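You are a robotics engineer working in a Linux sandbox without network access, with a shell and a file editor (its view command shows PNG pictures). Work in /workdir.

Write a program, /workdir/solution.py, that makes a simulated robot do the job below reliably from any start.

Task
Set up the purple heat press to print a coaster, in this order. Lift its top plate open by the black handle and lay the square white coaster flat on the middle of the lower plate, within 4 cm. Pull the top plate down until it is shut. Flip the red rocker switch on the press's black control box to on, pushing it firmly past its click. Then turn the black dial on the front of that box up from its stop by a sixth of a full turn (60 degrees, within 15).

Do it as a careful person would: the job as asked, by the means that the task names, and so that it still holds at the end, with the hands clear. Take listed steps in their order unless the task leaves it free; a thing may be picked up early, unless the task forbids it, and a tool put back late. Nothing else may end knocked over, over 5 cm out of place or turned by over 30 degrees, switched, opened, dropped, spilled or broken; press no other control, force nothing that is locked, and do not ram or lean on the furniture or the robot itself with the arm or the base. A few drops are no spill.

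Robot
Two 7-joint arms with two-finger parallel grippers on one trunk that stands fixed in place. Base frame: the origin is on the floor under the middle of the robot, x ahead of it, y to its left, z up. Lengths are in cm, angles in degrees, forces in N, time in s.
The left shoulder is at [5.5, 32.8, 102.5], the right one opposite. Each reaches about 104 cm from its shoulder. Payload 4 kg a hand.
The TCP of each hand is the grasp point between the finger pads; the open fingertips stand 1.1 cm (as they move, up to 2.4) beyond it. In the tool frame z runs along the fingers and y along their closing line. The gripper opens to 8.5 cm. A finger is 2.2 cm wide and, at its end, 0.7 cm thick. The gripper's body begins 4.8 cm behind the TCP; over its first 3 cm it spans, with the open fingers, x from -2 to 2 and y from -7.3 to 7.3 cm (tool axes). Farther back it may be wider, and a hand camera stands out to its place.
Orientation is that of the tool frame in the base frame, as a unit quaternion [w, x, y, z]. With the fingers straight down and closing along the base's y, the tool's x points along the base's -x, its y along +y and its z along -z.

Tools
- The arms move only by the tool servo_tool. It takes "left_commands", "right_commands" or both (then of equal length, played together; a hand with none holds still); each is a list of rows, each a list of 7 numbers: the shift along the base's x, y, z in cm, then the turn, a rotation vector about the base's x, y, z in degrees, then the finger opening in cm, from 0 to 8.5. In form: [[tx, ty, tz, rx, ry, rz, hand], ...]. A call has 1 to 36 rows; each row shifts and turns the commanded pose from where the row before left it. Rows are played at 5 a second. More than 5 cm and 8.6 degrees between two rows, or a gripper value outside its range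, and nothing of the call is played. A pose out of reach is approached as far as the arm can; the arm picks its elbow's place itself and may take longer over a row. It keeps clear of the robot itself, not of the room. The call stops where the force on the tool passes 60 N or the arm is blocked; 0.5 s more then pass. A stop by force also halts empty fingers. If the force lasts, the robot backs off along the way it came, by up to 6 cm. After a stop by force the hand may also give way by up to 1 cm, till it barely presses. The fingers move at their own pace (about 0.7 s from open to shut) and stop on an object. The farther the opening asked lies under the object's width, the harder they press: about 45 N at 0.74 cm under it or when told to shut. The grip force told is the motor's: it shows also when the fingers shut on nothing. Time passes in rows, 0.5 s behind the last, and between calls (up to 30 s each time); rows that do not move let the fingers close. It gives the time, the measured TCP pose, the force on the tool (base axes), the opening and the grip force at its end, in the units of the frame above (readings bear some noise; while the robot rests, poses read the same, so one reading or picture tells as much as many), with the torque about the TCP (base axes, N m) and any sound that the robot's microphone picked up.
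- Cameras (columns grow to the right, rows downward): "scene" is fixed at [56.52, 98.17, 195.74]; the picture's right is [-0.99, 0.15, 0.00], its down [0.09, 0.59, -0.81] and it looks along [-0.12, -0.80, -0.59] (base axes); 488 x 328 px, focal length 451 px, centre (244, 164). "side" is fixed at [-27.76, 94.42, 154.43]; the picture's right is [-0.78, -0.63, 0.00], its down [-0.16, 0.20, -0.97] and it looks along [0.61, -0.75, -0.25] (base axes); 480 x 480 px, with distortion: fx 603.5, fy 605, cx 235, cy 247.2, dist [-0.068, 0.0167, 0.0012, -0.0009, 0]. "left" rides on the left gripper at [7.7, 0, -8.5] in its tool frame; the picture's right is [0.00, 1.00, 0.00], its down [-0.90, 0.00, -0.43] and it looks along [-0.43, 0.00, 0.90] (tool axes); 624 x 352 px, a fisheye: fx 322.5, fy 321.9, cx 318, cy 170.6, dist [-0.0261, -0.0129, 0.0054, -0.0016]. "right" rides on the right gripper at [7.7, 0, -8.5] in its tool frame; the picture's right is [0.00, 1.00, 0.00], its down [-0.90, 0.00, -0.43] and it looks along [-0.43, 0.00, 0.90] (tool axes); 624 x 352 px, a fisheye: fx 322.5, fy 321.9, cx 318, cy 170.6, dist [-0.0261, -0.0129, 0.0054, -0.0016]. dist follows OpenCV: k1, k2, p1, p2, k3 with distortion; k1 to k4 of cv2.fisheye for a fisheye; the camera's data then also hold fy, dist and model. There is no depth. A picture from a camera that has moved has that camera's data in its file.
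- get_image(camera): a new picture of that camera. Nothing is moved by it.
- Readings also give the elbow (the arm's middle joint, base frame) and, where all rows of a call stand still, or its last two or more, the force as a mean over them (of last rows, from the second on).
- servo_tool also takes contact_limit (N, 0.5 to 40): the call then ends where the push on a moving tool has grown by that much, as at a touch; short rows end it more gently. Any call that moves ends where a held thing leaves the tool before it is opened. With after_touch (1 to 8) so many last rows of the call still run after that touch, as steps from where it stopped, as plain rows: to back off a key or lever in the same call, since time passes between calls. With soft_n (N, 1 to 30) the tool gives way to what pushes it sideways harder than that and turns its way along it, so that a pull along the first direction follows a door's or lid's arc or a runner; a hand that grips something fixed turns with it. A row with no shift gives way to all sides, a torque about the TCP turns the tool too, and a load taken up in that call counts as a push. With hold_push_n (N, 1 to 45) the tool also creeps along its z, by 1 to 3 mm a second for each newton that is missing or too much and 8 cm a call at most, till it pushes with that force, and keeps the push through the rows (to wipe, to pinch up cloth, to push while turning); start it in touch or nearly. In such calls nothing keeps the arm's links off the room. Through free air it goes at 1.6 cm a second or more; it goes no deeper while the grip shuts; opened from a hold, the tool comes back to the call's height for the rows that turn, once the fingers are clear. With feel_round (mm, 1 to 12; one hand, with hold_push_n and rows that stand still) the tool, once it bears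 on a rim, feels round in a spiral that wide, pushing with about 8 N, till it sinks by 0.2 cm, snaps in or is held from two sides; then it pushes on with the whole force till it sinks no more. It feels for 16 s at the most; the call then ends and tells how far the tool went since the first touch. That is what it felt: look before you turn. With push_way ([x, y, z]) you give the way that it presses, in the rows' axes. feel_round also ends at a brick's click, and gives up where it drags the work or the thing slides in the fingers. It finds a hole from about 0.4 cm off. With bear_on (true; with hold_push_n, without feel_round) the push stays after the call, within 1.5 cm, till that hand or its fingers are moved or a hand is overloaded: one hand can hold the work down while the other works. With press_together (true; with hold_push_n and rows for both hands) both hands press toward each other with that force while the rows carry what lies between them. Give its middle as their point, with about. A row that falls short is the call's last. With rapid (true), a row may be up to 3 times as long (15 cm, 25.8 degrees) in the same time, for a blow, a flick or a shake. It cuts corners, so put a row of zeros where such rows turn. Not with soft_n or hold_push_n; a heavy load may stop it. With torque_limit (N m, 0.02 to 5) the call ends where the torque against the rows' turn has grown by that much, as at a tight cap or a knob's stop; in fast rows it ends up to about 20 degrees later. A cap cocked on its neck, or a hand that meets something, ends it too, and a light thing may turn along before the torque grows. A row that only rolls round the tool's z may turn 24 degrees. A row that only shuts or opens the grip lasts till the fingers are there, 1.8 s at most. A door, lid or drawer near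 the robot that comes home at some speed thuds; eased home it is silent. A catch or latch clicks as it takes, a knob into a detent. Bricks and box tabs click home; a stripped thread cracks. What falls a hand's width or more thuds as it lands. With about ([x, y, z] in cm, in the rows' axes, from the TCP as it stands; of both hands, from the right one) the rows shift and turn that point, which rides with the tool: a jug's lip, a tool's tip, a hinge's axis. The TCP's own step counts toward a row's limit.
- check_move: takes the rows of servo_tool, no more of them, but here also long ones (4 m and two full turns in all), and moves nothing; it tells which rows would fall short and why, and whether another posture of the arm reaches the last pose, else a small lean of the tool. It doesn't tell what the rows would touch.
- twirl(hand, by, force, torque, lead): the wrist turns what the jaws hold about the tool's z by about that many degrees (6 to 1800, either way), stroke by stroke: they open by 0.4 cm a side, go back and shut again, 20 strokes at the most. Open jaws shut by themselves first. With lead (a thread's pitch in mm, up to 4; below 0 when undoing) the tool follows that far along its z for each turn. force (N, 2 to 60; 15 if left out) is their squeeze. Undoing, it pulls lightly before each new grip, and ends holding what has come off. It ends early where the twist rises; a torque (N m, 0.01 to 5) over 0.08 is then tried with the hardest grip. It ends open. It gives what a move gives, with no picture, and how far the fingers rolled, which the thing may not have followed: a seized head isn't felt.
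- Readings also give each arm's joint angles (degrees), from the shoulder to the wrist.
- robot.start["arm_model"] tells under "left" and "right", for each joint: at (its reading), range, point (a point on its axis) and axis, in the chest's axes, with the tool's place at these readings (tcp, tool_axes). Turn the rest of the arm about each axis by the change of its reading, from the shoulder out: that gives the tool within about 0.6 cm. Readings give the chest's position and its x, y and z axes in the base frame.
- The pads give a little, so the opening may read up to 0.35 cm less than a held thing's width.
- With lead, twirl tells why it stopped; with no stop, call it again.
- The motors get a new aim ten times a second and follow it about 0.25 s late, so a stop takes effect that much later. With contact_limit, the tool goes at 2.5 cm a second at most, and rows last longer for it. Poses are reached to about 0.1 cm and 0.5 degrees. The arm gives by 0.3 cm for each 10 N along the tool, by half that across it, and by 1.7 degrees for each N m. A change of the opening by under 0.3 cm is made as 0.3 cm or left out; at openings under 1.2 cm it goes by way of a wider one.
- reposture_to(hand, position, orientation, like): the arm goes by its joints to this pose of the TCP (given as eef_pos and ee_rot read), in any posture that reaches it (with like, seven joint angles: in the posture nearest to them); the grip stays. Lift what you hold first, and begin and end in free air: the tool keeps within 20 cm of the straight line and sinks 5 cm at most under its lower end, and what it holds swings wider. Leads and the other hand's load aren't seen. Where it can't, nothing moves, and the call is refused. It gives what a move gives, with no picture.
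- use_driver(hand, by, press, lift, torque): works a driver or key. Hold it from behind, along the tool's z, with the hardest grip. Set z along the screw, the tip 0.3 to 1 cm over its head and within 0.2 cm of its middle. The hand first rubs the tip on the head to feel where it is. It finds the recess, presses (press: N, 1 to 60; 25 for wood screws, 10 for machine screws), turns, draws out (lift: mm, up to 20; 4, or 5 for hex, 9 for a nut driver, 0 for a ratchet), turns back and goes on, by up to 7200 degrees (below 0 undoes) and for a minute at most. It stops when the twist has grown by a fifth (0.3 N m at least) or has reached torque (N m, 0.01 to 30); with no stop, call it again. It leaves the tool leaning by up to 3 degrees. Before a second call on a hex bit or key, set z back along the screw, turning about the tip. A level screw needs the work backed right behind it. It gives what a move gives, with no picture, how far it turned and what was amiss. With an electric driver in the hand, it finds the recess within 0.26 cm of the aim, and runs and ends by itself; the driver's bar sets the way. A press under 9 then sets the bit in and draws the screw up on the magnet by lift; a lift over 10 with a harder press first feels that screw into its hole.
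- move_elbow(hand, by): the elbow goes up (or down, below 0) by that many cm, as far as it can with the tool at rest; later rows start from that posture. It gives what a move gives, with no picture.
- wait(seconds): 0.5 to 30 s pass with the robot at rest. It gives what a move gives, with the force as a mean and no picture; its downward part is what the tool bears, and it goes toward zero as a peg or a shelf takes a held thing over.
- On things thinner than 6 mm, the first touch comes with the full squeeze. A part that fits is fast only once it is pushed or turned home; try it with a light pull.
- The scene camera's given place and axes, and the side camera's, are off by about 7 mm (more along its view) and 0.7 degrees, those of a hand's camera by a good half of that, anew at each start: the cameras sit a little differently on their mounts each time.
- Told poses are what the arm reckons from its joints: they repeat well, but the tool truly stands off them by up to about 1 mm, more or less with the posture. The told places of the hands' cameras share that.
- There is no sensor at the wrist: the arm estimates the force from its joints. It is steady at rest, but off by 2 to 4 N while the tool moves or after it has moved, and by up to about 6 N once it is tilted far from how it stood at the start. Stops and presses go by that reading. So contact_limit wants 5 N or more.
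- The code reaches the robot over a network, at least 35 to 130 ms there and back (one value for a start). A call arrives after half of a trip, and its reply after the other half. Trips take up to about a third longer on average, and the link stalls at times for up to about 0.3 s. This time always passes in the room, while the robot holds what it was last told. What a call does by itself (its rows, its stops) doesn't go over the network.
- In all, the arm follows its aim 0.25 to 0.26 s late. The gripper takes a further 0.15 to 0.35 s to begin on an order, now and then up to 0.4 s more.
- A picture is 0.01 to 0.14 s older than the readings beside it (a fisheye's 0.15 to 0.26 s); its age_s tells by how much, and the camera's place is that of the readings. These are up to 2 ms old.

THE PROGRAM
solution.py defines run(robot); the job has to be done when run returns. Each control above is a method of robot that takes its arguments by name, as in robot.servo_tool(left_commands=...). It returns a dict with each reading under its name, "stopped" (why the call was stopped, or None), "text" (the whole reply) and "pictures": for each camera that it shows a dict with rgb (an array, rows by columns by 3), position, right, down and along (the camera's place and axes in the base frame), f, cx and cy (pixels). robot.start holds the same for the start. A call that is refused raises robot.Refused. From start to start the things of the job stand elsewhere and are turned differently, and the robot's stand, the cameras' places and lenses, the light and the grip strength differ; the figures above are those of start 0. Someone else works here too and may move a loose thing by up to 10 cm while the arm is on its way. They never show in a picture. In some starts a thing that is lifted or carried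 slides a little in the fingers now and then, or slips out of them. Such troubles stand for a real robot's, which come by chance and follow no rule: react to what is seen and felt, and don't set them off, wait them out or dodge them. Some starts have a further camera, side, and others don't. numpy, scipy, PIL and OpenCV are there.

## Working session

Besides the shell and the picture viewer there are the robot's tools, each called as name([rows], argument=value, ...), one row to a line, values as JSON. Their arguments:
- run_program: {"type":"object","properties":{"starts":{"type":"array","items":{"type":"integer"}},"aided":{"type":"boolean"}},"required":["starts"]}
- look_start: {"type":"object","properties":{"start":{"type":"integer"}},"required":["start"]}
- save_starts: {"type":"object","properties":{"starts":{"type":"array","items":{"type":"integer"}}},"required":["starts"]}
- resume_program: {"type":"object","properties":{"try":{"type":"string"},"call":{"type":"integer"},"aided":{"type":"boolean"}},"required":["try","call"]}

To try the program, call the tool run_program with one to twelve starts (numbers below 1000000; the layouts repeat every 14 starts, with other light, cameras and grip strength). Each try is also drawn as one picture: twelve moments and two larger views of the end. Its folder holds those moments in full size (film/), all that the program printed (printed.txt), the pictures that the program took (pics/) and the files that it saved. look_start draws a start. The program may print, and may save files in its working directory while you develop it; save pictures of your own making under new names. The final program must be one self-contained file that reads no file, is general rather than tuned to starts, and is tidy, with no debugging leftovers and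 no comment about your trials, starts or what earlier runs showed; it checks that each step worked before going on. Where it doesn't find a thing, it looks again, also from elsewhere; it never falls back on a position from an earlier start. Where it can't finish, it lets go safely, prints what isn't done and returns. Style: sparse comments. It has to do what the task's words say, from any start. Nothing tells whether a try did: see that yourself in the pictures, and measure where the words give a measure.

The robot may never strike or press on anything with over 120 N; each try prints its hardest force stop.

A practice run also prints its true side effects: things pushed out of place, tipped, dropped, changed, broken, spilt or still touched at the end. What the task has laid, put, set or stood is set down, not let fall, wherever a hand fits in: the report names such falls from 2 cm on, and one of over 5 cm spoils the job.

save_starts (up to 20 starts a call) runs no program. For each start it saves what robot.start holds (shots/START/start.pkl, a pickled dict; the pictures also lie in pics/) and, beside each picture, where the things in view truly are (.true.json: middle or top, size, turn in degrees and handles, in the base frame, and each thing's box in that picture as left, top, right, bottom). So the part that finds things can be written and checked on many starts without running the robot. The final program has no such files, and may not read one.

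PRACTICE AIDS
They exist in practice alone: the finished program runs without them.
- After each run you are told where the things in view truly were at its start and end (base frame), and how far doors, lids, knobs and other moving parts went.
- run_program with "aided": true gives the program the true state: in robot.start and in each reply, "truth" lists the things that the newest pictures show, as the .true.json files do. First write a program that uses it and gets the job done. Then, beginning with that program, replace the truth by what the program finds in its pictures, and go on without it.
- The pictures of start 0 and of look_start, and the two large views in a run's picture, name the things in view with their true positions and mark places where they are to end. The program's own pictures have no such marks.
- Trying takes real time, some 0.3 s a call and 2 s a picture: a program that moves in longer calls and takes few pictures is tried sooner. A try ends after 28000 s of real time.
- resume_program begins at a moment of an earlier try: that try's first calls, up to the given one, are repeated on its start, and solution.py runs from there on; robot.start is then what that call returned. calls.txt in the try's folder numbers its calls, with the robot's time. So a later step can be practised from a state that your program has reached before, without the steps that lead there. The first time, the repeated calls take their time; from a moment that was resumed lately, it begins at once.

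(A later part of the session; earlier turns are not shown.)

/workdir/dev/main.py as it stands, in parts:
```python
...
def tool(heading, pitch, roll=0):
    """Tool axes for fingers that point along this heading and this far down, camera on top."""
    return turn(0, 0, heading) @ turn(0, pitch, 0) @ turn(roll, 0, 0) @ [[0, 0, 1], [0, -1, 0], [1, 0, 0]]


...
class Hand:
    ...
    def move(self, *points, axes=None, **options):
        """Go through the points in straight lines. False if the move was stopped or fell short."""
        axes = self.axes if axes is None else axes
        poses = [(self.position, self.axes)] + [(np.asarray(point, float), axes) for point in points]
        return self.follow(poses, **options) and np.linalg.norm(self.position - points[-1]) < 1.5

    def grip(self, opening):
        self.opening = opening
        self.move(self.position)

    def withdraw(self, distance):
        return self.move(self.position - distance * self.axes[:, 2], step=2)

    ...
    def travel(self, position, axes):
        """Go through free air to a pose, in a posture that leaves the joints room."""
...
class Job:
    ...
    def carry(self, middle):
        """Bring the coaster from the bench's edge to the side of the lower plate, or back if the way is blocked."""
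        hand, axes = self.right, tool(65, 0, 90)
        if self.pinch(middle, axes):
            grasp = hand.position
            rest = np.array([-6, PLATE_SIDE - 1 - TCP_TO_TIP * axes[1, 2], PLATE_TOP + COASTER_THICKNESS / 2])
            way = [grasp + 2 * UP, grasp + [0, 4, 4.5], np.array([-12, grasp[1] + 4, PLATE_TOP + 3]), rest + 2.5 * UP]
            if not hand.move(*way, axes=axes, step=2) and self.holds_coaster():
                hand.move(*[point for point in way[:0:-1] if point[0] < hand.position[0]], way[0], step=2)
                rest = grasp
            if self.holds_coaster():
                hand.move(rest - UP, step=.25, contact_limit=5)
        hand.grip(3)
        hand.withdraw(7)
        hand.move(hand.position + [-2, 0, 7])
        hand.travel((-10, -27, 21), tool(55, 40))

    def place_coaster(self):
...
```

```bash
cd /workdir; for s in 0 2 7; do echo == $s; cat runs/016_start$s/log.txt | tail -42 | cut -c1-220; done
```

```text
== 0
39 slide_to_edge/slide r ser t113 [-21.39 -25.92   3.11] f [-2  2  7] w 3.0 q [-27  14   4 123 -40  51 119]
40 slide_to_edge/slide r ser t114 [-23.89 -30.01  14.03] f [ 0 -1 -1] w 3.0 q [-31   4   9 111 -30  73 110]
41 place_coaster/find_coaster PIC right
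      best_square 0.95 [-21.4  -26.4    0.25]
      best_square 0.00 [-14.   -16.     9.45]
42 carry/pinch r rep t119 [-26.56 -37.43   8.29] f [-1 -1 -1] w 3.0 q [-70  54  -1 104 -48 105  73]
43 carry/pinch r ser t123 [-26.15 -36.53   0.2 ] f [ 0 -1  1] w 3.0 q [-69  64  -1 103 -47  98  80]
44 carry/pinch r ser t126 [-23.49 -31.03   0.26] f [-2 -2  1] w 3.0 q [-65  64  -4 110 -52  92  83]
45 carry/pinch r ser t127 [-23.49 -31.06   0.29] f [-1 -2  0] w 0.47 q [-65  64  -4 110 -52  92  83]
46 place_coaster/carry r ser t128 [-23.5  -31.07   2.3 ] f [-1  0 -1] w 0.47 q [-65  61  -4 111 -52  93  81]
47 place_coaster/carry r ser t130 [-23.5  -31.07   2.29] f [-1  0 -1] w 3.0 q [-65  61  -4 111 -52  93  81]
48 place_coaster/carry r ser t130 [-23.5  -31.07   2.29] f [-1  0 -1] w 3.0 q [-65  61  -4 111 -52  93  81]
49 place_coaster/carry r ser t131 [-23.5  -31.07   2.29] f [-1  0 -1] w 3.0 q [-65  61  -4 111 -52  93  81]
50 place_coaster/carry r ser t133 [-26.42 -37.43   2.28] f [ 0 -2  1] w 3.0 q [-70  62  -2 102 -47 100  78]
51 place_coaster/carry r ser t134 [-28.45 -37.39   9.24] f [-2  0  1] w 3.0 q [-72  52   0 106 -46 106  74] heard: thud
52 place_coaster/carry r rep t136 [-10.02 -26.95  21.05] f [-1 -1  1] w 3.0 q [-36  15   0  97 -52  76 108]
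53 place_coaster/find_coaster PIC right
      best_square 0.36 [  0.   -28.6    0.25]
      best_square 0.04 [  8.2  -15.6    9.45]
54 place_coaster/find_coaster PIC left
      best_square 0.50 [12.8  17.2   0.25]
      best_square 0.26 [ 13.4  -11.8    9.45]
55 place_coaster/find_coaster r rep t142 [-26.02 -34.    22.07] f [ 0 -2  0] w 3.0 q [-53   6   3 100 -36  93 120]
56 place_coaster/find_coaster PIC right
      best_square 0.38 [-28.   -35.4    0.25]
      best_square 0.04 [-12.6  -14.     9.45]
57 place_coaster/find_coaster r rep t146 [-28.01 -11.95  27.99] f [-1  0  0] w 3.0 q [-18 -26   1 117 -42  71  72]
58 place_coaster/find_coaster PIC right
      best_square 0.39 [-11.2  -32.6    0.25]
      best_square 0.06 [-9.6  15.8   9.45]
59 place_coaster/find_coaster r rep t152 [-29.02  10.05  24.  ] f [0 0 1] w 3.0 q [ 49  -8  -2 107   0  46   0]
60 place_coaster/find_coaster PIC right
      best_square 0.39 [ 3.2  24.4   0.25]
      best_square 0.13 [13.8   0.6   9.45]
61 place_coaster/find_coaster r rep t160 [-25.96 -34.07  26.  ] f [ 0 -1  0] w 3.0 q [-60  -3   9 113 -52  90 115]
62 place_coaster/find_coaster PIC right
      best_square 0.47 [ 2.8  39.8   0.25]
      best_square 0.16 [-4.2  15.8   9.45]
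63 place_coaster/find_coaster r rep t165 [-11.96 -39.96  23.99] f [-1  0  0] w 3.0 q [-48  32   0  66 -45 105 115]
64 place_coaster/find_coaster PIC right
      best_square 0.44 [-27.8  -30.2    0.25]
      best_square 0.12 [  7.6  -15.8    9.45]
== 2
41 slide_to_edge/slide r ser t117 [-21.33 -25.99   3.17] f [0 3 8] w 2.96 q [-31  30 -16  98 -27  50  95]
42 slide_to_edge/slide r ser t119 [-23.84 -30.1   14.11] f [1 2 0] w 2.96 q [-37  22 -14  88 -25  69  92]
43 place_coaster/find_coaster PIC right
      best_square 0.86 [-21.6  -26.4    0.25]
      best_square 0.00 [-14.   -16.     9.45]
44 carry/pinch r rep t124 [-26.78 -37.46   8.24] f [-2  4  6] w 2.96 q [-55  58  -1  89 -64 104  60]
45 carry/pinch r ser t127 [-26.3  -36.44   0.27] f [-1  1  6] w 2.96 q [-56  68  -5  87 -62  98  66]
46 carry/pinch r ser t130 [-23.78 -31.04   0.28] f [ 0 -1  4] w 2.96 q [-51  67  -8  92 -66  93  68]
47 carry/pinch r ser t132 [-23.78 -31.04   0.33] f [-1 -1  6] w 0.49 q [-51  67  -8  92 -66  93  68]
48 place_coaster/carry r ser t135 [-11.95 -27.04  12.19] f [-3  2  4] w 0.49 q [-41  58 -12  81 -75  89  47]
49 place_coaster/carry r ser t136 [-11.97 -27.05  12.2 ] f [-3  2  5] w 2.99 q [-41  58 -12  81 -75  89  47]
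50 place_coaster/carry r ser t137 [-11.97 -27.06  12.18] f [-3  2  5] w 2.99 q [-41  58 -12  81 -75  89  47] heard: thud
51 place_coaster/carry r ser t138 [-11.97 -27.05  12.19] f [-3  2  5] w 2.99 q [-41  58 -12  81 -75  89  47]
52 place_coaster/carry r ser t139 [-15.01 -33.45  12.13] f [-2  3  7] w 2.99 q [-47  59 -10  77 -71  96  45]
53 place_coaster/carry r ser t140 [-17.03 -33.49  19.17] f [-2  1  6] w 2.99 q [-49  51 -11  80 -72  98  40]
54 place_coaster/carry r rep t144 [ -9.98 -26.96  21.05] f [0 2 2] w 2.99 q [-27  32  -1  71 -51  74  95]
55 place_coaster/find_coaster PIC right
      best_square 0.36 [  3.8  -30.8    0.25]
      best_square 0.04 [-13.4  -11.6    9.45]
56 place_coaster/find_coaster PIC left
      best_square 0.49 [ 1.6  17.6   0.25]
      best_square 0.25 [ 13.2  -11.4    9.45]
57 place_coaster/find_coaster r rep t149 [-25.96 -33.97  22.02] f [0 2 3] w 2.99 q [-38  20   2  82 -40  87 105]
58 place_coaster/find_coaster PIC right
      best_square 0.36 [-26.6  -33.6    0.25]
      best_square 0.04 [-14.   -14.     9.45]
59 place_coaster/find_coaster r rep t154 [-27.97 -12.06  27.97] f [0 0 4] w 2.99 q [ -8  -4   1 103 -42  59  70]
60 place_coaster/find_coaster PIC right
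      best_square 0.41 [-28.2  -12.8    0.25]
      best_square 0.07 [-7.   15.8   9.45]
61 place_coaster/find_coaster r rep t159 [-29.01  10.    23.95] f [-1  1  4] w 2.99 q [ 28   7  -5  92 -13  48  24]
62 place_coaster/find_coaster PIC right
      best_square 0.40 [ 4.2  23.8   0.25]
      best_square 0.12 [13.8   0.4   9.45]
63 place_coaster/find_coaster r rep t165 [-25.98 -34.03  25.98] f [0 2 5] w 2.99 q [-43   8   4 102 -59  73 102]
64 place_coaster/find_coaster PIC right
      best_square 0.46 [ 2.8  39.6   0.25]
      best_square 0.15 [-4.2  15.8   9.45]
65 place_coaster/find_coaster r rep t170 [-11.96 -40.    23.99] f [1 1 5] w 2.99 q [-38  53  -1  26 -50 110  93]
66 place_coaster/find_coaster PIC right
      best_square 0.34 [-23.2  -30.6    0.25]
      best_square 0.11 [ -8.4  -15.6    9.45]
== 7
37 slide_to_edge/slide r ser t108 [-21.12 -25.87   3.2 ] f [1 4 9] w 3.04 q [-14   6  13 134 -43  47 119]
38 slide_to_edge/slide r ser t109 [-23.57 -30.03  14.15] f [ 0  1 -1] w 3.01 q [-18  -6  17 120 -28  70 106]
39 place_coaster/find_coaster PIC right
      best_square 0.94 [-21.4  -26.4    0.25]
      best_square 0.00 [-14.   -16.     9.45]
40 carry/pinch r rep t114 [-26.51 -37.42   8.24] f [0 1 1] w 3.01 q [-73  51   0 117 -42  99  82]
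41 carry/pinch r ser t118 [-26.17 -36.52   0.2 ] f [-1  1  1] w 3.01 q [-72  63   0 115 -43  91  88]
42 carry/pinch r ser t121 [-23.56 -31.01   0.34] f [-1  1  2] w 3.01 q [-68  63  -4 123 -49  84  92]
43 carry/pinch r ser t122 [-23.57 -31.     0.39] f [-1  1  4] w 0.48 q [-68  63  -4 123 -49  84  92]
44 place_coaster/carry r ser t126 [ -8.09 -21.17  11.93] f [0 1 1] w 0.48 q [-48  46 -17 122 -76  81  74]
45 place_coaster/carry r ser t127 [ -8.11 -21.19  11.94] f [0 1 1] w 3.01 q [-48  46 -17 122 -76  81  74]
46 place_coaster/carry r ser t128 [ -8.11 -21.19  11.93] f [0 1 1] w 3.01 q [-48  46 -17 122 -76  81  74]
47 place_coaster/carry r ser t129 [ -8.11 -21.19  11.93] f [0 1 1] w 3.01 q [-48  46 -17 122 -76  81  74]
48 place_coaster/carry r ser t130 [-11.07 -27.56  11.95] f [-2  2  1] w 3.01 q [-55  46 -13 118 -67  87  72]
49 place_coaster/carry r ser t131 [-13.08 -27.58  18.97] f [2 1 1] w 3.01 q [-58  35 -14 120 -67  92  63] heard: thud, thud
50 place_coaster/carry r rep t134 [ -9.99 -26.99  21.05] f [1 1 1] w 3.01 q [-35   6  -1 109 -53  73 109]
51 place_coaster/find_coaster PIC right
      best_square 0.36 [  4.8  -30.8    0.25]
      best_square 0.05 [ -8.4  -15.4    9.45]
52 place_coaster/find_coaster PIC left
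      best_square 0.63 [-17.8   11.4    0.25]
      best_square 0.25 [ 13.4  -11.6    9.45]
53 place_coaster/find_coaster r rep t140 [-26.01 -34.01  21.98] f [ 2 -1  0] w 3.01 q [-46  -4  10 110 -35  93 121]
54 place_coaster/find_coaster PIC right
      best_square 0.43 [-30.4  -12.4    0.25]
      best_square 0.04 [-12.2  -14.2    9.45]
55 place_coaster/find_coaster r rep t146 [-28.06 -12.03  28.  ] f [ 1  1 -1] w 3.01 q [  5 -34   1 120 -31  62  48]
56 place_coaster/find_coaster PIC right
      best_square 0.44 [ -8.   -32.6    0.25]
      best_square 0.07 [-9.8  15.8   9.45]
57 place_coaster/find_coaster r rep t152 [-29.03  10.04  23.94] f [1 0 0] w 3.01 q [ 62  -6  -3 105  12  48 -21]
58 place_coaster/find_coaster PIC right
      best_square 0.45 [-31.    20.8    0.25]
      best_square 0.20 [13.8   0.4   9.45]
59 place_coaster/find_coaster r rep t161 [-26.01 -33.97  26.  ] f [ 1 -2  2] w 3.01 q [-74 -12   4 121 -49  96 118]
60 place_coaster/find_coaster PIC right
      best_square 0.46 [ 3.6  41.    0.25]
      best_square 0.08 [-13.2  -12.     9.45]
61 place_coaster/find_coaster r rep t165 [-11.93 -40.    23.99] f [-1  1 -1] w 3.01 q [-49  22  -2  82 -43 101 119]
62 place_coaster/find_coaster PIC right
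      best_square 0.37 [-25.2  -30.2    0.25]
      best_square 0.12 [ -8.4  -15.6    9.45]
```

```bash
cd /workdir/dev; sed -n 326,365p main.py; python3 - <<'E'
s=open('main.py').read()
old='''        hand.grip(3)
        hand.withdraw(7)
        hand.move(hand.position + [-2, 0, 7])
        hand.travel((-10, -27, 21), tool(55, 40))
'''
new='''        if hand.width > .15:
            hand.grip(3)
        hand.withdraw(7)
        hand.move(hand.position + [-2, 0, 7])
        hand.grip(3)
        hand.travel((-10, -27, 21), tool(55, 40))
'''
assert old in s
open('main.py','w').write(s.replace(old,new))
E
cat main.py wrap.py > ../solution.py
```

```text
    @property
    def force(self):
        return self.reply[self.side + "_contact_force"] @ self.press.axes

    @property
    def width(self):
        return self.reply[self.side + "_grip_width"]

    def look(self, lid):
        picture = self.robot.get_image(camera=self.side)["pictures"][self.side]
        if self.cast is None:
            self.cast = colour_cast(picture["rgb"])
        return View(picture, self.side, self.cast, lid)

    def follow(self, poses, step=3., **options):
        """Play the steps from each pose to the next. False if the move was stopped."""
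        rows = []
        for (start, start_axes), (end, end_axes) in zip(poses, poses[1:]):
            shift, twist = self.press.axes @ (end - start), self.press.axes @ turn_between(start_axes, end_axes)
            count = 1 + int(max(np.linalg.norm(shift) / step, np.linalg.norm(twist) / 7))
            rows += [[*(shift / count).tolist(), *(twist / count).tolist(), self.opening]] * count
        for first in range(0, len(rows), 36):
            self.reply = self.robot.servo_tool(**{self.side + "_commands": rows[first:first + 36]}, **options)
            self.clicks += "heard: click" in self.reply["text"]
            if self.reply["stopped"]:
                return False
        return True

    def move(self, *points, axes=None, **options):
        """Go through the points in straight lines. False if the move was stopped or fell short."""
        axes = self.axes if axes is None else axes
        poses = [(self.position, self.axes)] + [(np.asarray(point, float), axes) for point in points]
        return self.follow(poses, **options) and np.linalg.norm(self.position - points[-1]) < 1.5

    def grip(self, opening):
        self.opening = opening
        self.move(self.position)

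    def withdraw(self, distance):
        return self.move(self.position - distance * self.axes[:, 2], step=2)
```

run_program(starts=[32,33,34,35,36,37,38,39,40,41,42,43])

```text
start 32: the program ran to its end; ended at 282 s after 102 calls; force stops 0; side effects: none; picture: runs/017_start32/film.png
truly, at the start (base frame, cm): heat press top platen middle [63.4, -5.0, 102.4], turned to -0.0 degrees (shut 0.0, open 50.0); coaster blank middle [40.8, -6.9, 90.2], turned 48.0 degrees; heat press power switch middle [53.7, 14.5, 93.8], turned to -7.0 degrees (shut -7.0, open 7.0); heat press heat dial middle [53.0, 20.2, 93.8], turned to -0.0 degrees (shut 0.0, open 120.0); mug blank middle [42.0, 21.8, 94.8], turned -90.0 degrees; mug press jaw middle [56.9, 56.3, 97.0], turned to 80.0 degrees (shut 0.0, open 80.0); mug press power switch middle [56.7, 59.5, 93.8], turned to -7.0 degrees (shut -7.0, open 7.0); mug press heat dial middle [56.0, 65.2, 93.8], turned to -0.0 degrees (shut 0.0, open 120.0); press bench middle drawer middle [51.8, 50.0, 75.3], slid to 0.0 (shut 0.0, open 37.4)
truly, at the end (base frame, cm): heat press top platen middle [63.4, -5.0, 102.5], turned to 0.3 degrees (shut 0.0, open 50.0); coaster blank middle [62.0, -5.5, 99.4], turned 47.0 degrees; heat press power switch middle [53.7, 14.5, 93.8], turned to 7.0 degrees (shut -7.0, open 7.0); heat press heat dial middle [53.0, 20.2, 93.8], turned to 59.6 degrees (shut 0.0, open 120.0); mug press jaw middle [56.9, 56.3, 97.0], turned to 80.0 degrees (shut 0.0, open 80.0); mug blank middle [41.9, 21.6, 94.8], turned -91.0 degrees; mug press power switch middle [56.7, 59.5, 93.8], turned to -7.0 degrees (shut -7.0, open 7.0); mug press heat dial middle [56.0, 65.2, 93.8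], turned to -0.0 degrees (shut 0.0, open 120.0)
truly, parts that move: heat press top platen turns from 0 (shut) to 50 (open) degrees: -0 at the start, -0 to 49.5 on the way, 0.3 at the end; heat press power switch turns from -7 (shut) to 7 (open) degrees: -7 at the start, -7 to 7 on the way, 7 at the end; heat press heat dial turns from 0 (shut) to 120 (open) degrees: -0 at the start, -0 to 59.6 on the way, 59.6 at the end; mug press jaw turns from 0 (shut) to 80 (open) degrees: 80 at the start, 80 to 80 on the way, 80 at the end; mug press power switch turns from -7 (shut) to 7 (open) degrees: -7 at the start, -7 to -7 on the way, -7 at the end; mug press heat dial turns from 0 (shut) to 120 (open) degrees: -0 at the start, -0 to -0 on the way, -0 at the end; press bench middle drawer slides from 0 (shut) to 374 (open) mm: 0 at the start, 0 to 0 on the way, 0 at the end
The coaster is in the shut press, the switch is on and the dial is set.
calls 102 press [61.82 -5.12 89.94 -0.07]

start 33: the program ran to its end; ended at 287 s after 108 calls; force stops 0; side effects: none; picture: runs/017_start33/film.png
truly, at the start (base frame, cm): heat press top platen middle [63.4, -15.0, 102.4], turned to -0.0 degrees (shut 0.0, open 50.0); coaster blank middle [39.5, -11.8, 90.2], turned 109.0 degrees; heat press power switch middle [53.7, 4.5, 93.8], turned to -7.0 degrees (shut -7.0, open 7.0); heat press heat dial middle [53.0, 10.2, 93.8], turned to -0.0 degrees (shut 0.0, open 120.0); mug blank middle [42.0, 13.9, 94.8], turned -90.0 degrees; mug press jaw middle [56.9, 46.3, 97.0], turned to 80.0 degrees (shut 0.0, open 80.0); mug press power switch middle [56.7, 49.5, 93.8], turned to -7.0 degrees (shut -7.0, open 7.0); mug press heat dial middle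 [56.0, 55.2, 93.8], turned to -0.0 degrees (shut 0.0, open 120.0); press cloth middle [44.0, 65.0, 90.3], its own corners [[50.6, 58.4, 90.1], [50.7, 59.0, 90.3], [50.3, 58.9, 90.4], [49.9, 58.5, 90.6]], 27% lying open; press bench middle drawer middle [51.8, 40.0, 75.3], slid to 0.0 (shut 0.0, open 37.4)
truly, at the end (base frame, cm): heat press top platen middle [63.4, -15.0, 102.5], turned to 0.2 degrees (shut 0.0, open 50.0); coaster blank middle [61.7, -15.3, 99.4], turned 105.0 degrees; heat press power switch middle [53.7, 4.5, 93.8], turned to 7.0 degrees (shut -7.0, open 7.0); heat press heat dial middle [53.0, 10.2, 93.8], turned to 59.6 degrees (shut 0.0, open 120.0); mug blank middle [40.7, 18.4, 94.8], turned -69.0 degrees; mug press jaw middle [56.9, 46.3, 97.0], turned to 80.0 degrees (shut 0.0, open 80.0); mug press power switch middle [56.7, 49.5, 93.8], turned to -7.0 degrees (shut -7.0, open 7.0); mug press heat dial middle [56.0, 55.2, 93.8], turned to -0.0 degrees (shut 0.0, open 120.0)
truly, parts that move: heat press top platen turns from 0 (shut) to 50 (open) degrees: -0 at the start, -0 to 49.3 on the way, 0.2 at the end; heat press power switch turns from -7 (shut) to 7 (open) degrees: -7 at the start, -7 to 7 on the way, 7 at the end; heat press heat dial turns from 0 (shut) to 120 (open) degrees: -0 at the start, -0 to 59.6 on the way, 59.6 at the end; mug press jaw turns from 0 (shut) to 80 (open) degrees: 80 at the start, 80 to 80 on the way, 80 at the end; mug press power switch turns from -7 (shut) to 7 (open) degrees: -7 at the start, -7 to -7 on the way, -7 at the end; mug press heat dial turns from 0 (shut) to 120 (open) degrees: -0 at the start, -0 to -0 on the way, -0 at the end; press bench middle drawer slides from 0 (shut)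 to 374 (open) mm: 0 at the start, 0 to 0 on the way, 0 at the end
The coaster is in the shut press, the switch is on and the dial is set.
calls 108 press [ 61.83 -14.88  89.96   0.01]

start 34: the program ran to its end; ended at 298 s after 117 calls; force stops 0; side effects: none; picture: runs/017_start34/film.png
truly, at the start (base frame, cm): heat press top platen middle [68.4, 0.0, 102.4], turned to -0.0 degrees (shut 0.0, open 50.0); coaster blank middle [45.8, -23.3, 90.2], turned 89.0 degrees; heat press power switch middle [58.7, 19.5, 93.8], turned to -7.0 degrees (shut -7.0, open 7.0); heat press heat dial middle [58.0, 25.2, 93.8], turned to -0.0 degrees (shut 0.0, open 120.0); mug blank middle [47.0, 29.9, 94.8], turned -90.0 degrees; mug press jaw middle [61.9, 61.3, 97.0], turned to 80.0 degrees (shut 0.0, open 80.0)
truly, at the end (base frame, cm): heat press top platen middle [68.4, 0.0, 102.5], turned to 0.2 degrees (shut 0.0, open 50.0); coaster blank middle [67.1, -0.4, 99.4], turned 90.0 degrees; heat press power switch middle [58.7, 19.5, 93.8], turned to 7.0 degrees (shut -7.0, open 7.0); heat press heat dial middle [58.0, 25.2, 93.8], turned to -0.0 degrees (shut 0.0, open 120.0); mug blank middle [47.6, 29.4, 94.8], turned -99.0 degrees; mug press jaw middle [61.9, 61.3, 97.0], turned to 80.0 degrees (shut 0.0, open 80.0); press bench middle drawer middle [56.8, 55.0, 75.3], slid to 0.0 (shut 0.0, open 37.4)
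truly, parts that move: heat press top platen turns from 0 (shut) to 50 (open) degrees: -0 at the start, -0 to 48.9 on the way, 0.2 at the end; heat press power switch turns from -7 (shut) to 7 (open) degrees: -7 at the start, -7 to 7 on the way, 7 at the end; heat press heat dial turns from 0 (shut) to 120 (open) degrees: -0 at the start, -0 to -0 on the way, -0 at the end; mug press jaw turns from 0 (shut) to 80 (open) degrees: 80 at the start, 80 to 80 on the way, 80 at the end; mug press heat dial turns from 0 (shut) to 120 (open) degrees: -0 at the start, -0 to -0 on the way, -0 at the end; mug press power switch turns from -7 (shut) to 7 (open) degrees: -7 at the start, -7 to -7 on the way, -7 at the end; press bench middle drawer slides from 0 (shut) to 374 (open) mm: 0 at the start, 0 to 0 on the way, 0 at the end
Stopped: the dial did not turn with the fingers. Not done: turn the dial.
calls 117 press [66.96 -0.07 89.84 -0.06]

start 35: the program ran to its end; ended at 289 s after 109 calls; force stops 0; side effects: none; picture: runs/017_start35/film.png
truly, at the start (base frame, cm): heat press top platen middle [58.4, -5.0, 102.4], turned to -0.0 degrees (shut 0.0, open 50.0); coaster blank middle [35.0, -12.4, 90.2], turned -83.0 degrees; heat press power switch middle [48.7, 14.5, 93.8], turned to -7.0 degrees (shut -7.0, open 7.0); heat press heat dial middle [48.0, 20.2, 93.8], turned to -0.0 degrees (shut 0.0, open 120.0); mug blank middle [37.0, 13.6, 94.8], turned -90.0 degrees; mug press jaw middle [51.9, 56.3, 97.0], turned to 80.0 degrees (shut 0.0, open 80.0); mug press power switch middle [51.7, 59.5, 93.8], turned to -7.0 degrees (shut -7.0, open 7.0); mug press heat dial middle [51.0, 65.2, 93.8], turned to -0.0 degrees (shut 0.0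, open 120.0); press bench middle drawer middle [46.8, 50.0, 75.3], slid to 0.0 (shut 0.0, open 37.4)
truly, at the end (base frame, cm): heat press top platen middle [58.4, -5.0, 102.5], turned to 0.3 degrees (shut 0.0, open 50.0); coaster blank middle [57.0, -5.2, 99.4], turned -78.0 degrees; heat press power switch middle [48.7, 14.5, 93.8], turned to 7.0 degrees (shut -7.0, open 7.0); heat press heat dial middle [48.0, 20.2, 93.8], turned to 60.1 degrees (shut 0.0, open 120.0); mug press jaw middle [51.9, 56.3, 97.0], turned to 80.0 degrees (shut 0.0, open 80.0); mug press power switch middle [51.7, 59.5, 93.8], turned to -7.0 degrees (shut -7.0, open 7.0); mug blank middle [37.0, 13.6, 94.8], turned -90.0 degrees; mug press heat dial middle [51.0, 65.2, 93.8], turned to -0.0 degrees (shut 0.0, open 120.0)
truly, parts that move: heat press top platen turns from 0 (shut) to 50 (open) degrees: -0 at the start, -0 to 49.1 on the way, 0.3 at the end; heat press power switch turns from -7 (shut) to 7 (open) degrees: -7 at the start, -7 to 7 on the way, 7 at the end; heat press heat dial turns from 0 (shut) to 120 (open) degrees: -0 at the start, -0 to 60.1 on the way, 60.1 at the end; mug press jaw turns from 0 (shut) to 80 (open) degrees: 80 at the start, 80 to 80 on the way, 80 at the end; mug press power switch turns from -7 (shut) to 7 (open) degrees: -7 at the start, -7 to -7 on the way, -7 at the end; mug press heat dial turns from 0 (shut) to 120 (open) degrees: -0 at the start, -0 to -0 on the way, -0 at the end; press bench middle drawer slides from 0 (shut) to 374 (open) mm: 0 at the start, 0 to 0 on the way, 0 at the end
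The coaster is in the shut press, the switch is on and the dial is set.
calls 109 press [56.83 -4.96 89.94  0.02]

start 36: the program ran to its end; ended at 283 s after 103 calls; force stops 0; side effects: none; picture: runs/017_start36/film.png
truly, at the start (base frame, cm): heat press top platen middle [58.4, -10.0, 102.4], turned to -0.0 degrees (shut 0.0, open 50.0); coaster blank middle [37.2, 12.4, 90.2], turned 140.0 degrees; heat press power switch middle [48.7, 9.5, 93.8], turned to -7.0 degrees (shut -7.0, open 7.0); heat press heat dial middle [48.0, 15.2, 93.8], turned to -0.0 degrees (shut 0.0, open 120.0); mug blank middle [37.0, 36.5, 94.8], turned -90.0 degrees; mug press jaw middle [51.9, 51.3, 97.0], turned to 80.0 degrees (shut 0.0, open 80.0); mug press power switch middle [51.7, 54.5, 93.8], turned to -7.0 degrees (shut -7.0, open 7.0); mug press heat dial middle [51.0, 60.2, 93.8], turned to -0.0 degrees (shut 0.0, open 120.0); press bench middle drawer middle [46.8, 45.0, 75.3], slid to 0.0 (shut 0.0, open 37.4); press cloth middle [39.0, 70.0, 90.3], its own corners [[45.6, 63.4, 90.1], [45.7, 64.0, 90.3], [45.3, 63.9, 90.4], [44.9, 63.5, 90.6]], 27% lying open
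truly, at the end (base frame, cm): heat press top platen middle [58.4, -10.0, 102.5], turned to 0.3 degrees (shut 0.0, open 50.0); coaster blank middle [56.9, -10.5, 99.4], turned 140.0 degrees; heat press power switch middle [48.7, 9.5, 93.8], turned to 7.0 degrees (shut -7.0, open 7.0); heat press heat dial middle [48.0, 15.2, 93.8], turned to 59.8 degrees (shut 0.0, open 120.0); mug blank middle [37.0, 36.5, 94.8], turned -90.0 degrees; mug press jaw middle [51.9, 51.3, 97.0], turned to 80.0 degrees (shut 0.0, open 80.0); mug press power switch middle [51.7, 54.5, 93.8], turned to -7.0 degrees (shut -7.0, open 7.0); mug press heat dial middle [51.0, 60.2, 93.8], turned to -0.0 degrees (shut 0.0, open 120.0)
truly, parts that move: heat press top platen turns from 0 (shut) to 50 (open) degrees: -0 at the start, -0 to 50 on the way, 0.3 at the end; heat press power switch turns from -7 (shut) to 7 (open) degrees: -7 at the start, -7 to 7 on the way, 7 at the end; heat press heat dial turns from 0 (shut) to 120 (open) degrees: -0 at the start, -0 to 59.8 on the way, 59.8 at the end; mug press jaw turns from 0 (shut) to 80 (open) degrees: 80 at the start, 80 to 80 on the way, 80 at the end; mug press power switch turns from -7 (shut) to 7 (open) degrees: -7 at the start, -7 to -7 on the way, -7 at the end; mug press heat dial turns from 0 (shut) to 120 (open) degrees: -0 at the start, -0 to -0 on the way, -0 at the end; press bench middle drawer slides from 0 (shut) to 374 (open) mm: 0 at the start, 0 to 0 on the way, 0 at the end
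The coaster is in the shut press, the switch is on and the dial is set.
calls 103 press [56.81 -9.86 89.88  0.07]

start 37: the program ran to its end; ended at 278 s after 102 calls; force stops 0; side effects: none; picture: runs/017_start37/film.png
truly, at the start (base frame, cm): heat press top platen middle [68.4, -10.0, 102.4], turned to -0.0 degrees (shut 0.0, open 50.0); coaster blank middle [45.0, -16.0, 90.2], turned 65.0 degrees; heat press power switch middle [58.7, 9.5, 93.8], turned to -7.0 degrees (shut -7.0, open 7.0); heat press heat dial middle [58.0, 15.2, 93.8], turned to -0.0 degrees (shut 0.0, open 120.0); mug blank middle [47.0, 15.1, 94.8], turned -90.0 degrees; mug press jaw middle [61.9, 51.3, 97.0], turned to 80.0 degrees (shut 0.0, open 80.0); mug press power switch middle [61.7, 54.5, 93.8], turned to -7.0 degrees (shut -7.0, open 7.0); mug press heat dial middle [61.0, 60.2, 93.8], turned to -0.0 degrees (shut 0.0, open 120.0); press bench middle drawer middle [56.8, 45.0, 75.3], slid to 0.0 (shut 0.0, open 37.4); press cloth middle [49.0, 70.0, 90.3], its own corners [[55.6, 63.4, 90.1], [55.7, 64.0, 90.3], [55.3, 63.9, 90.4], [54.9, 63.5, 90.6]], 27% lying open
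truly, at the end (base frame, cm): heat press top platen middle [68.4, -10.0, 102.5], turned to 0.3 degrees (shut 0.0, open 50.0); coaster blank middle [67.3, -10.6, 99.4], turned 65.0 degrees; heat press power switch middle [58.7, 9.5, 93.8], turned to 7.0 degrees (shut -7.0, open 7.0); heat press heat dial middle [58.0, 15.2, 93.8], turned to 60.0 degrees (shut 0.0, open 120.0); mug press jaw middle [61.9, 51.3, 97.0], turned to 80.0 degrees (shut 0.0, open 80.0); mug blank middle [47.0, 15.1, 94.8], turned -90.0 degrees; mug press power switch middle [61.7, 54.5, 93.8], turned to -7.0 degrees (shut -7.0, open 7.0); mug press heat dial middle [61.0, 60.2, 93.8], turned to -0.0 degrees (shut 0.0, open 120.0)
truly, parts that move: heat press top platen turns from 0 (shut) to 50 (open) degrees: -0 at the start, -0 to 49.4 on the way, 0.3 at the end; heat press power switch turns from -7 (shut) to 7 (open) degrees: -7 at the start, -7 to 7 on the way, 7 at the end; heat press heat dial turns from 0 (shut) to 120 (open) degrees: -0 at the start, -0 to 60 on the way, 60 at the end; mug press jaw turns from 0 (shut) to 80 (open) degrees: 80 at the start, 80 to 80 on the way, 80 at the end; mug press power switch turns from -7 (shut) to 7 (open) degrees: -7 at the start, -7 to -7 on the way, -7 at the end; mug press heat dial turns from 0 (shut) to 120 (open) degrees: -0 at the start, -0 to -0 on the way, -0 at the end; press bench middle drawer slides from 0 (shut) to 374 (open) mm: 0 at the start, 0 to 0 on the way, 0 at the end
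The coaster is in the shut press, the switch is on and the dial is set.
calls 102 press [66.94 -9.89 89.97  0.  ]

start 38: the program ran to its end; ended at 268 s after 100 calls; force stops 0; side effects: none; picture: runs/017_start38/film.png
truly, at the start (base frame, cm): heat press top platen middle [63.4, -15.0, 102.4], turned to -0.0 degrees (shut 0.0, open 50.0); coaster blank middle [43.1, -27.8, 90.2], turned -174.0 degrees; heat press power switch middle [53.7, 4.5, 93.8], turned to -7.0 degrees (shut -7.0, open 7.0); heat press heat dial middle [53.0, 10.2, 93.8], turned to -0.0 degrees (shut 0.0, open 120.0); mug press jaw middle [56.9, 46.3, 97.0], turned to 80.0 degrees (shut 0.0, open 80.0); mug press heat dial middle [56.0, 55.2, 93.8], turned to -0.0 degrees (shut 0.0, open 120.0); mug blank middle [42.0, 1.6, 94.8], turned -90.0 degrees; press cloth middle [44.0, 65.0, 90.3], its own corners [[50.6, 58.4, 90.1], [50.7, 59.0, 90.3], [50.3, 58.9, 90.4], [49.9, 58.5, 90.6]], 27% lying open; press bench middle drawer middle [51.8, 40.0, 75.3], slid to 0.0 (shut 0.0, open 37.4)
truly, at the end (base frame, cm): heat press top platen middle [63.4, -15.0, 102.5], turned to 0.2 degrees (shut 0.0, open 50.0); coaster blank middle [62.0, -15.1, 99.4], turned -174.0 degrees; heat press power switch middle [53.7, 4.5, 93.8], turned to 7.0 degrees (shut -7.0, open 7.0); heat press heat dial middle [53.0, 10.2, 93.8], turned to 59.7 degrees (shut 0.0, open 120.0); mug press jaw middle [56.9, 46.3, 97.0], turned to 80.0 degrees (shut 0.0, open 80.0); mug press heat dial middle [56.0, 55.2, 93.8], turned to -0.0 degrees (shut 0.0, open 120.0); mug blank middle [42.0, 1.6, 94.8], turned -90.0 degrees
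truly, parts that move: heat press top platen turns from 0 (shut) to 50 (open) degrees: -0 at the start, -0 to 49.4 on the way, 0.2 at the end; heat press power switch turns from -7 (shut) to 7 (open) degrees: -7 at the start, -7 to 7 on the way, 7 at the end; heat press heat dial turns from 0 (shut) to 120 (open) degrees: -0 at the start, -0 to 59.7 on the way, 59.7 at the end; mug press jaw turns from 0 (shut) to 80 (open) degrees: 80 at the start, 80 to 80 on the way, 80 at the end; mug press heat dial turns from 0 (shut) to 120 (open) degrees: -0 at the start, -0 to -0 on the way, -0 at the end; press bench middle drawer slides from 0 (shut) to 374 (open) mm: 0 at the start, 0 to 0 on the way, 0 at the end; mug press power switch turns from -7 (shut) to 7 (open) degrees: -7 at the start, -7 to -7 on the way, -7 at the end
The coaster is in the shut press, the switch is on and the dial is set.
calls 100 press [ 61.94 -14.83  89.82   0.03]

start 39: the program ran to its end; ended at 279 s after 103 calls; force stops 0; side effects: none; picture: runs/017_start39/film.png
truly, at the start (base frame, cm): heat press top platen middle [58.4, -10.0, 102.4], turned to -0.0 degrees (shut 0.0, open 50.0); coaster blank middle [36.2, -3.7, 90.2], turned 126.0 degrees; heat press power switch middle [48.7, 9.5, 93.8], turned to -7.0 degrees (shut -7.0, open 7.0); heat press heat dial middle [48.0, 15.2, 93.8], turned to -0.0 degrees (shut 0.0, open 120.0); mug blank middle [37.0, 42.1, 94.8], turned -90.0 degrees; mug press jaw middle [51.9, 51.3, 97.0], turned to 80.0 degrees (shut 0.0, open 80.0); mug press power switch middle [51.7, 54.5, 93.8], turned to -7.0 degrees (shut -7.0, open 7.0); mug press heat dial middle [51.0, 60.2, 93.8], turned to -0.0 degrees (shut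 0.0, open 120.0); press bench middle drawer middle [46.8, 45.0, 75.3], slid to 0.0 (shut 0.0, open 37.4); press cloth middle [39.0, 70.0, 90.3], its own corners [[45.6, 63.4, 90.1], [45.7, 64.0, 90.3], [45.3, 63.9, 90.4], [44.9, 63.5, 90.6]], 27% lying open
truly, at the end (base frame, cm): heat press top platen middle [58.4, -10.0, 102.5], turned to 0.3 degrees (shut 0.0, open 50.0); coaster blank middle [56.9, -10.4, 99.4], turned 122.0 degrees; heat press power switch middle [48.7, 9.5, 93.8], turned to 7.0 degrees (shut -7.0, open 7.0); heat press heat dial middle [48.0, 15.2, 93.8], turned to 59.6 degrees (shut 0.0, open 120.0); mug blank middle [37.0, 42.1, 94.8], turned -90.0 degrees; mug press jaw middle [51.9, 51.3, 97.0], turned to 80.0 degrees (shut 0.0, open 80.0); mug press power switch middle [51.7, 54.5, 93.8], turned to -7.0 degrees (shut -7.0, open 7.0); mug press heat dial middle [51.0, 60.2, 93.8], turned to -0.0 degrees (shut 0.0, open 120.0)
truly, parts that move: heat press top platen turns from 0 (shut) to 50 (open) degrees: -0 at the start, -0 to 49.1 on the way, 0.3 at the end; heat press power switch turns from -7 (shut) to 7 (open) degrees: -7 at the start, -7 to 7 on the way, 7 at the end; heat press heat dial turns from 0 (shut) to 120 (open) degrees: -0 at the start, -0 to 59.6 on the way, 59.6 at the end; mug press jaw turns from 0 (shut) to 80 (open) degrees: 80 at the start, 80 to 80 on the way, 80 at the end; mug press power switch turns from -7 (shut) to 7 (open) degrees: -7 at the start, -7 to -7 on the way, -7 at the end; mug press heat dial turns from 0 (shut) to 120 (open) degrees: -0 at the start, -0 to -0 on the way, -0 at the end; press bench middle drawer slides from 0 (shut) to 374 (open) mm: 0 at the start, 0 to 0 on the way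, 0 at the end
The coaster is in the shut press, the switch is on and the dial is set.
calls 103 press [57.02 -9.95 89.93  0.03]

start 40: the program ran to its end; ended at 278 s after 102 calls; force stops 0; side effects: none; picture: runs/017_start40/film.png
truly, at the start (base frame, cm): heat press top platen middle [58.4, -10.0, 102.4], turned to -0.0 degrees (shut 0.0, open 50.0); coaster blank middle [34.8, -15.9, 90.2], turned 173.0 degrees; heat press power switch middle [48.7, 9.5, 93.8], turned to -7.0 degrees (shut -7.0, open 7.0); heat press heat dial middle [48.0, 15.2, 93.8], turned to -0.0 degrees (shut 0.0, open 120.0); mug blank middle [37.0, 37.0, 94.8], turned -90.0 degrees; mug press jaw middle [51.9, 51.3, 97.0], turned to 80.0 degrees (shut 0.0, open 80.0); mug press heat dial middle [51.0, 60.2, 93.8], turned to -0.0 degrees (shut 0.0, open 120.0); press bench middle drawer middle [46.8, 45.0, 75.3], slid to 0.0 (shut 0.0, open 37.4); press cloth middle [39.0, 70.0, 90.3], its own corners [[45.6, 63.4, 90.1], [45.7, 64.0, 90.3], [45.3, 63.9, 90.4], [44.9, 63.5, 90.6]], 27% lying open
truly, at the end (base frame, cm): heat press top platen middle [58.4, -10.0, 102.5], turned to 0.3 degrees (shut 0.0, open 50.0); coaster blank middle [57.0, -10.4, 99.4], turned 172.0 degrees; heat press power switch middle [48.7, 9.5, 93.8], turned to 7.0 degrees (shut -7.0, open 7.0); heat press heat dial middle [48.0, 15.2, 93.8], turned to 60.3 degrees (shut 0.0, open 120.0); mug blank middle [37.0, 37.0, 94.8], turned -90.0 degrees; mug press jaw middle [51.9, 51.3, 97.0], turned to 80.0 degrees (shut 0.0, open 80.0)
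truly, parts that move: heat press top platen turns from 0 (shut) to 50 (open) degrees: -0 at the start, -0 to 49.7 on the way, 0.3 at the end; heat press power switch turns from -7 (shut) to 7 (open) degrees: -7 at the start, -7 to 7 on the way, 7 at the end; heat press heat dial turns from 0 (shut) to 120 (open) degrees: -0 at the start, -0 to 60.8 on the way, 60.3 at the end; mug press jaw turns from 0 (shut) to 80 (open) degrees: 80 at the start, 80 to 80 on the way, 80 at the end; mug press heat dial turns from 0 (shut) to 120 (open) degrees: -0 at the start, -0 to -0 on the way, -0 at the end; press bench middle drawer slides from 0 (shut) to 374 (open) mm: 0 at the start, 0 to 0 on the way, 0 at the end; mug press power switch turns from -7 (shut) to 7 (open) degrees: -7 at the start, -7 to -7 on the way, -7 at the end
The coaster is in the shut press, the switch is on and the dial is set.
calls 102 press [57.04 -9.98 89.64 -0.01]

start 41: the program ran to its end; ended at 281 s after 107 calls; force stops 0; side effects: none; picture: runs/017_start41/film.png
truly, at the start (base frame, cm): heat press top platen middle [63.4, -10.0, 102.4], turned to -0.0 degrees (shut 0.0, open 50.0); coaster blank middle [41.9, -12.7, 90.2], turned 85.0 degrees; heat press power switch middle [53.7, 9.5, 93.8], turned to -7.0 degrees (shut -7.0, open 7.0); heat press heat dial middle [53.0, 15.2, 93.8], turned to -0.0 degrees (shut 0.0, open 120.0); mug blank middle [42.0, 27.7, 94.8], turned -90.0 degrees; mug press jaw middle [56.9, 51.3, 97.0], turned to 80.0 degrees (shut 0.0, open 80.0); mug press heat dial middle [56.0, 60.2, 93.8], turned to -0.0 degrees (shut 0.0, open 120.0); press bench middle drawer middle [51.8, 45.0, 75.3], slid to 0.0 (shut 0.0, open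 37.4); press cloth middle [44.0, 70.0, 90.3], its own corners [[50.6, 63.4, 90.1], [50.7, 64.0, 90.3], [50.3, 63.9, 90.4], [49.9, 63.5, 90.6]], 27% lying open
truly, at the end (base frame, cm): heat press top platen middle [63.4, -10.0, 102.5], turned to 0.3 degrees (shut 0.0, open 50.0); coaster blank middle [62.2, -10.6, 99.4], turned 80.0 degrees; heat press power switch middle [53.7, 9.5, 93.8], turned to 7.0 degrees (shut -7.0, open 7.0); heat press heat dial middle [53.0, 15.2, 93.8], turned to 59.5 degrees (shut 0.0, open 120.0); mug blank middle [42.0, 27.7, 94.8], turned -90.0 degrees; mug press jaw middle [56.9, 51.3, 97.0], turned to 80.0 degrees (shut 0.0, open 80.0)
truly, parts that move: heat press top platen turns from 0 (shut) to 50 (open) degrees: -0 at the start, -0 to 49.3 on the way, 0.3 at the end; heat press power switch turns from -7 (shut) to 7 (open) degrees: -7 at the start, -7 to 7 on the way, 7 at the end; heat press heat dial turns from 0 (shut) to 120 (open) degrees: -0 at the start, -0 to 59.5 on the way, 59.5 at the end; mug press jaw turns from 0 (shut) to 80 (open) degrees: 80 at the start, 80 to 80 on the way, 80 at the end; mug press heat dial turns from 0 (shut) to 120 (open) degrees: -0 at the start, -0 to -0 on the way, -0 at the end; press bench middle drawer slides from 0 (shut) to 374 (open) mm: 0 at the start, 0 to 0 on the way, 0 at the end; mug press power switch turns from -7 (shut) to 7 (open) degrees: -7 at the start, -7 to -7 on the way, -7 at the end
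The coaster is in the shut press, the switch is on and the dial is set.
calls 107 press [62.   -9.91 89.89  0.23]

start 42: the program ran to its end; ended at 259 s after 103 calls; force stops 0; side effects: none; picture: runs/017_start42/film.png
truly, at the start (base frame, cm): heat press top platen middle [63.4, -10.0, 102.4], turned to -0.0 degrees (shut 0.0, open 50.0); coaster blank middle [41.6, -9.1, 90.2], turned 172.0 degrees; heat press power switch middle [53.7, 9.5, 93.8], turned to -7.0 degrees (shut -7.0, open 7.0); heat press heat dial middle [53.0, 15.2, 93.8], turned to -0.0 degrees (shut 0.0, open 120.0); mug blank middle [42.0, 30.6, 94.8], turned -90.0 degrees; mug press jaw middle [56.9, 51.3, 97.0], turned to 80.0 degrees (shut 0.0, open 80.0); mug press power switch middle [56.7, 54.5, 93.8], turned to -7.0 degrees (shut -7.0, open 7.0); mug press heat dial middle [56.0, 60.2, 93.8], turned to -0.0 degrees (shut 0.0, open 120.0); press bench middle drawer middle [51.8, 45.0, 75.3], slid to 0.0 (shut 0.0, open 37.4); press cloth middle [44.0, 70.0, 90.3], its own corners [[50.6, 63.4, 90.1], [50.7, 64.0, 90.3], [50.3, 63.9, 90.4], [49.9, 63.5, 90.6]], 27% lying open
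truly, at the end (base frame, cm): heat press top platen middle [63.4, -10.0, 102.5], turned to 0.2 degrees (shut 0.0, open 50.0); coaster blank middle [62.0, -10.3, 99.4], turned 172.0 degrees; heat press power switch middle [53.7, 9.5, 93.8], turned to 7.0 degrees (shut -7.0, open 7.0); heat press heat dial middle [53.0, 15.2, 93.8], turned to 59.2 degrees (shut 0.0, open 120.0); mug blank middle [42.0, 30.6, 94.8], turned -90.0 degrees; mug press jaw middle [56.9, 51.3, 97.0], turned to 80.0 degrees (shut 0.0, open 80.0); mug press power switch middle [56.7, 54.5, 93.8], turned to -7.0 degrees (shut -7.0, open 7.0); mug press heat dial middle [56.0, 60.2, 93.8], turned to -0.0 degrees (shut 0.0, open 120.0)
truly, parts that move: heat press top platen turns from 0 (shut) to 50 (open) degrees: -0 at the start, -0 to 49.2 on the way, 0.2 at the end; heat press power switch turns from -7 (shut) to 7 (open) degrees: -7 at the start, -7 to 7 on the way, 7 at the end; heat press heat dial turns from 0 (shut) to 120 (open) degrees: -0 at the start, -0 to 59.4 on the way, 59.2 at the end; mug press jaw turns from 0 (shut) to 80 (open) degrees: 80 at the start, 80 to 80 on the way, 80 at the end; mug press power switch turns from -7 (shut) to 7 (open) degrees: -7 at the start, -7 to -7 on the way, -7 at the end; mug press heat dial turns from 0 (shut) to 120 (open) degrees: -0 at the start, -0 to -0 on the way, -0 at the end; press bench middle drawer slides from 0 (shut) to 374 (open) mm: 0 at the start, 0 to 0 on the way, 0 at the end
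The coaster is in the shut press, the switch is on and the dial is set.
calls 103 press [61.92 -9.85 89.89  0.06]

start 43: the program ran to its end; ended at 280 s after 105 calls; force stops 0; side effects: none; picture: runs/017_start43/film.png
truly, at the start (base frame, cm): heat press top platen middle [68.4, -10.0, 102.4], turned to -0.0 degrees (shut 0.0, open 50.0); coaster blank middle [44.9, 9.8, 90.2], turned 134.0 degrees; heat press power switch middle [58.7, 9.5, 93.8], turned to -7.0 degrees (shut -7.0, open 7.0); heat press heat dial middle [58.0, 15.2, 93.8], turned to -0.0 degrees (shut 0.0, open 120.0); mug blank middle [47.0, 38.0, 94.8], turned -90.0 degrees; mug press jaw middle [61.9, 51.3, 97.0], turned to 80.0 degrees (shut 0.0, open 80.0); mug press heat dial middle [61.0, 60.2, 93.8], turned to -0.0 degrees (shut 0.0, open 120.0); press bench middle drawer middle [56.8, 45.0, 75.3], slid to 0.0 (shut 0.0, open 37.4); press cloth middle [49.0, 70.0, 90.3], its own corners [[55.6, 63.4, 90.1], [55.7, 64.0, 90.3], [55.3, 63.9, 90.4], [54.9, 63.5, 90.6]], 27% lying open
truly, at the end (base frame, cm): heat press top platen middle [68.4, -10.0, 102.5], turned to 0.3 degrees (shut 0.0, open 50.0); coaster blank middle [67.2, -10.3, 99.4], turned 134.0 degrees; heat press power switch middle [58.7, 9.5, 93.8], turned to 7.0 degrees (shut -7.0, open 7.0); heat press heat dial middle [58.0, 15.2, 93.8], turned to 60.1 degrees (shut 0.0, open 120.0); mug blank middle [47.0, 38.0, 94.8], turned -90.0 degrees; mug press jaw middle [61.9, 51.3, 97.0], turned to 80.0 degrees (shut 0.0, open 80.0)
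truly, parts that move: heat press top platen turns from 0 (shut) to 50 (open) degrees: -0 at the start, -0 to 49.5 on the way, 0.3 at the end; heat press power switch turns from -7 (shut) to 7 (open) degrees: -7 at the start, -7 to 7 on the way, 7 at the end; heat press heat dial turns from 0 (shut) to 120 (open) degrees: -0 at the start, -0 to 60.1 on the way, 60.1 at the end; mug press jaw turns from 0 (shut) to 80 (open) degrees: 80 at the start, 80 to 80 on the way, 80 at the end; mug press heat dial turns from 0 (shut) to 120 (open) degrees: -0 at the start, -0 to -0 on the way, -0 at the end; press bench middle drawer slides from 0 (shut) to 374 (open) mm: 0 at the start, 0 to 0 on the way, 0 at the end; mug press power switch turns from -7 (shut) to 7 (open) degrees: -7 at the start, -7 to -7 on the way, -7 at the end
The coaster is in the shut press, the switch is on and the dial is set.
calls 105 press [66.95 -9.95 89.86 -0.1 ]
```

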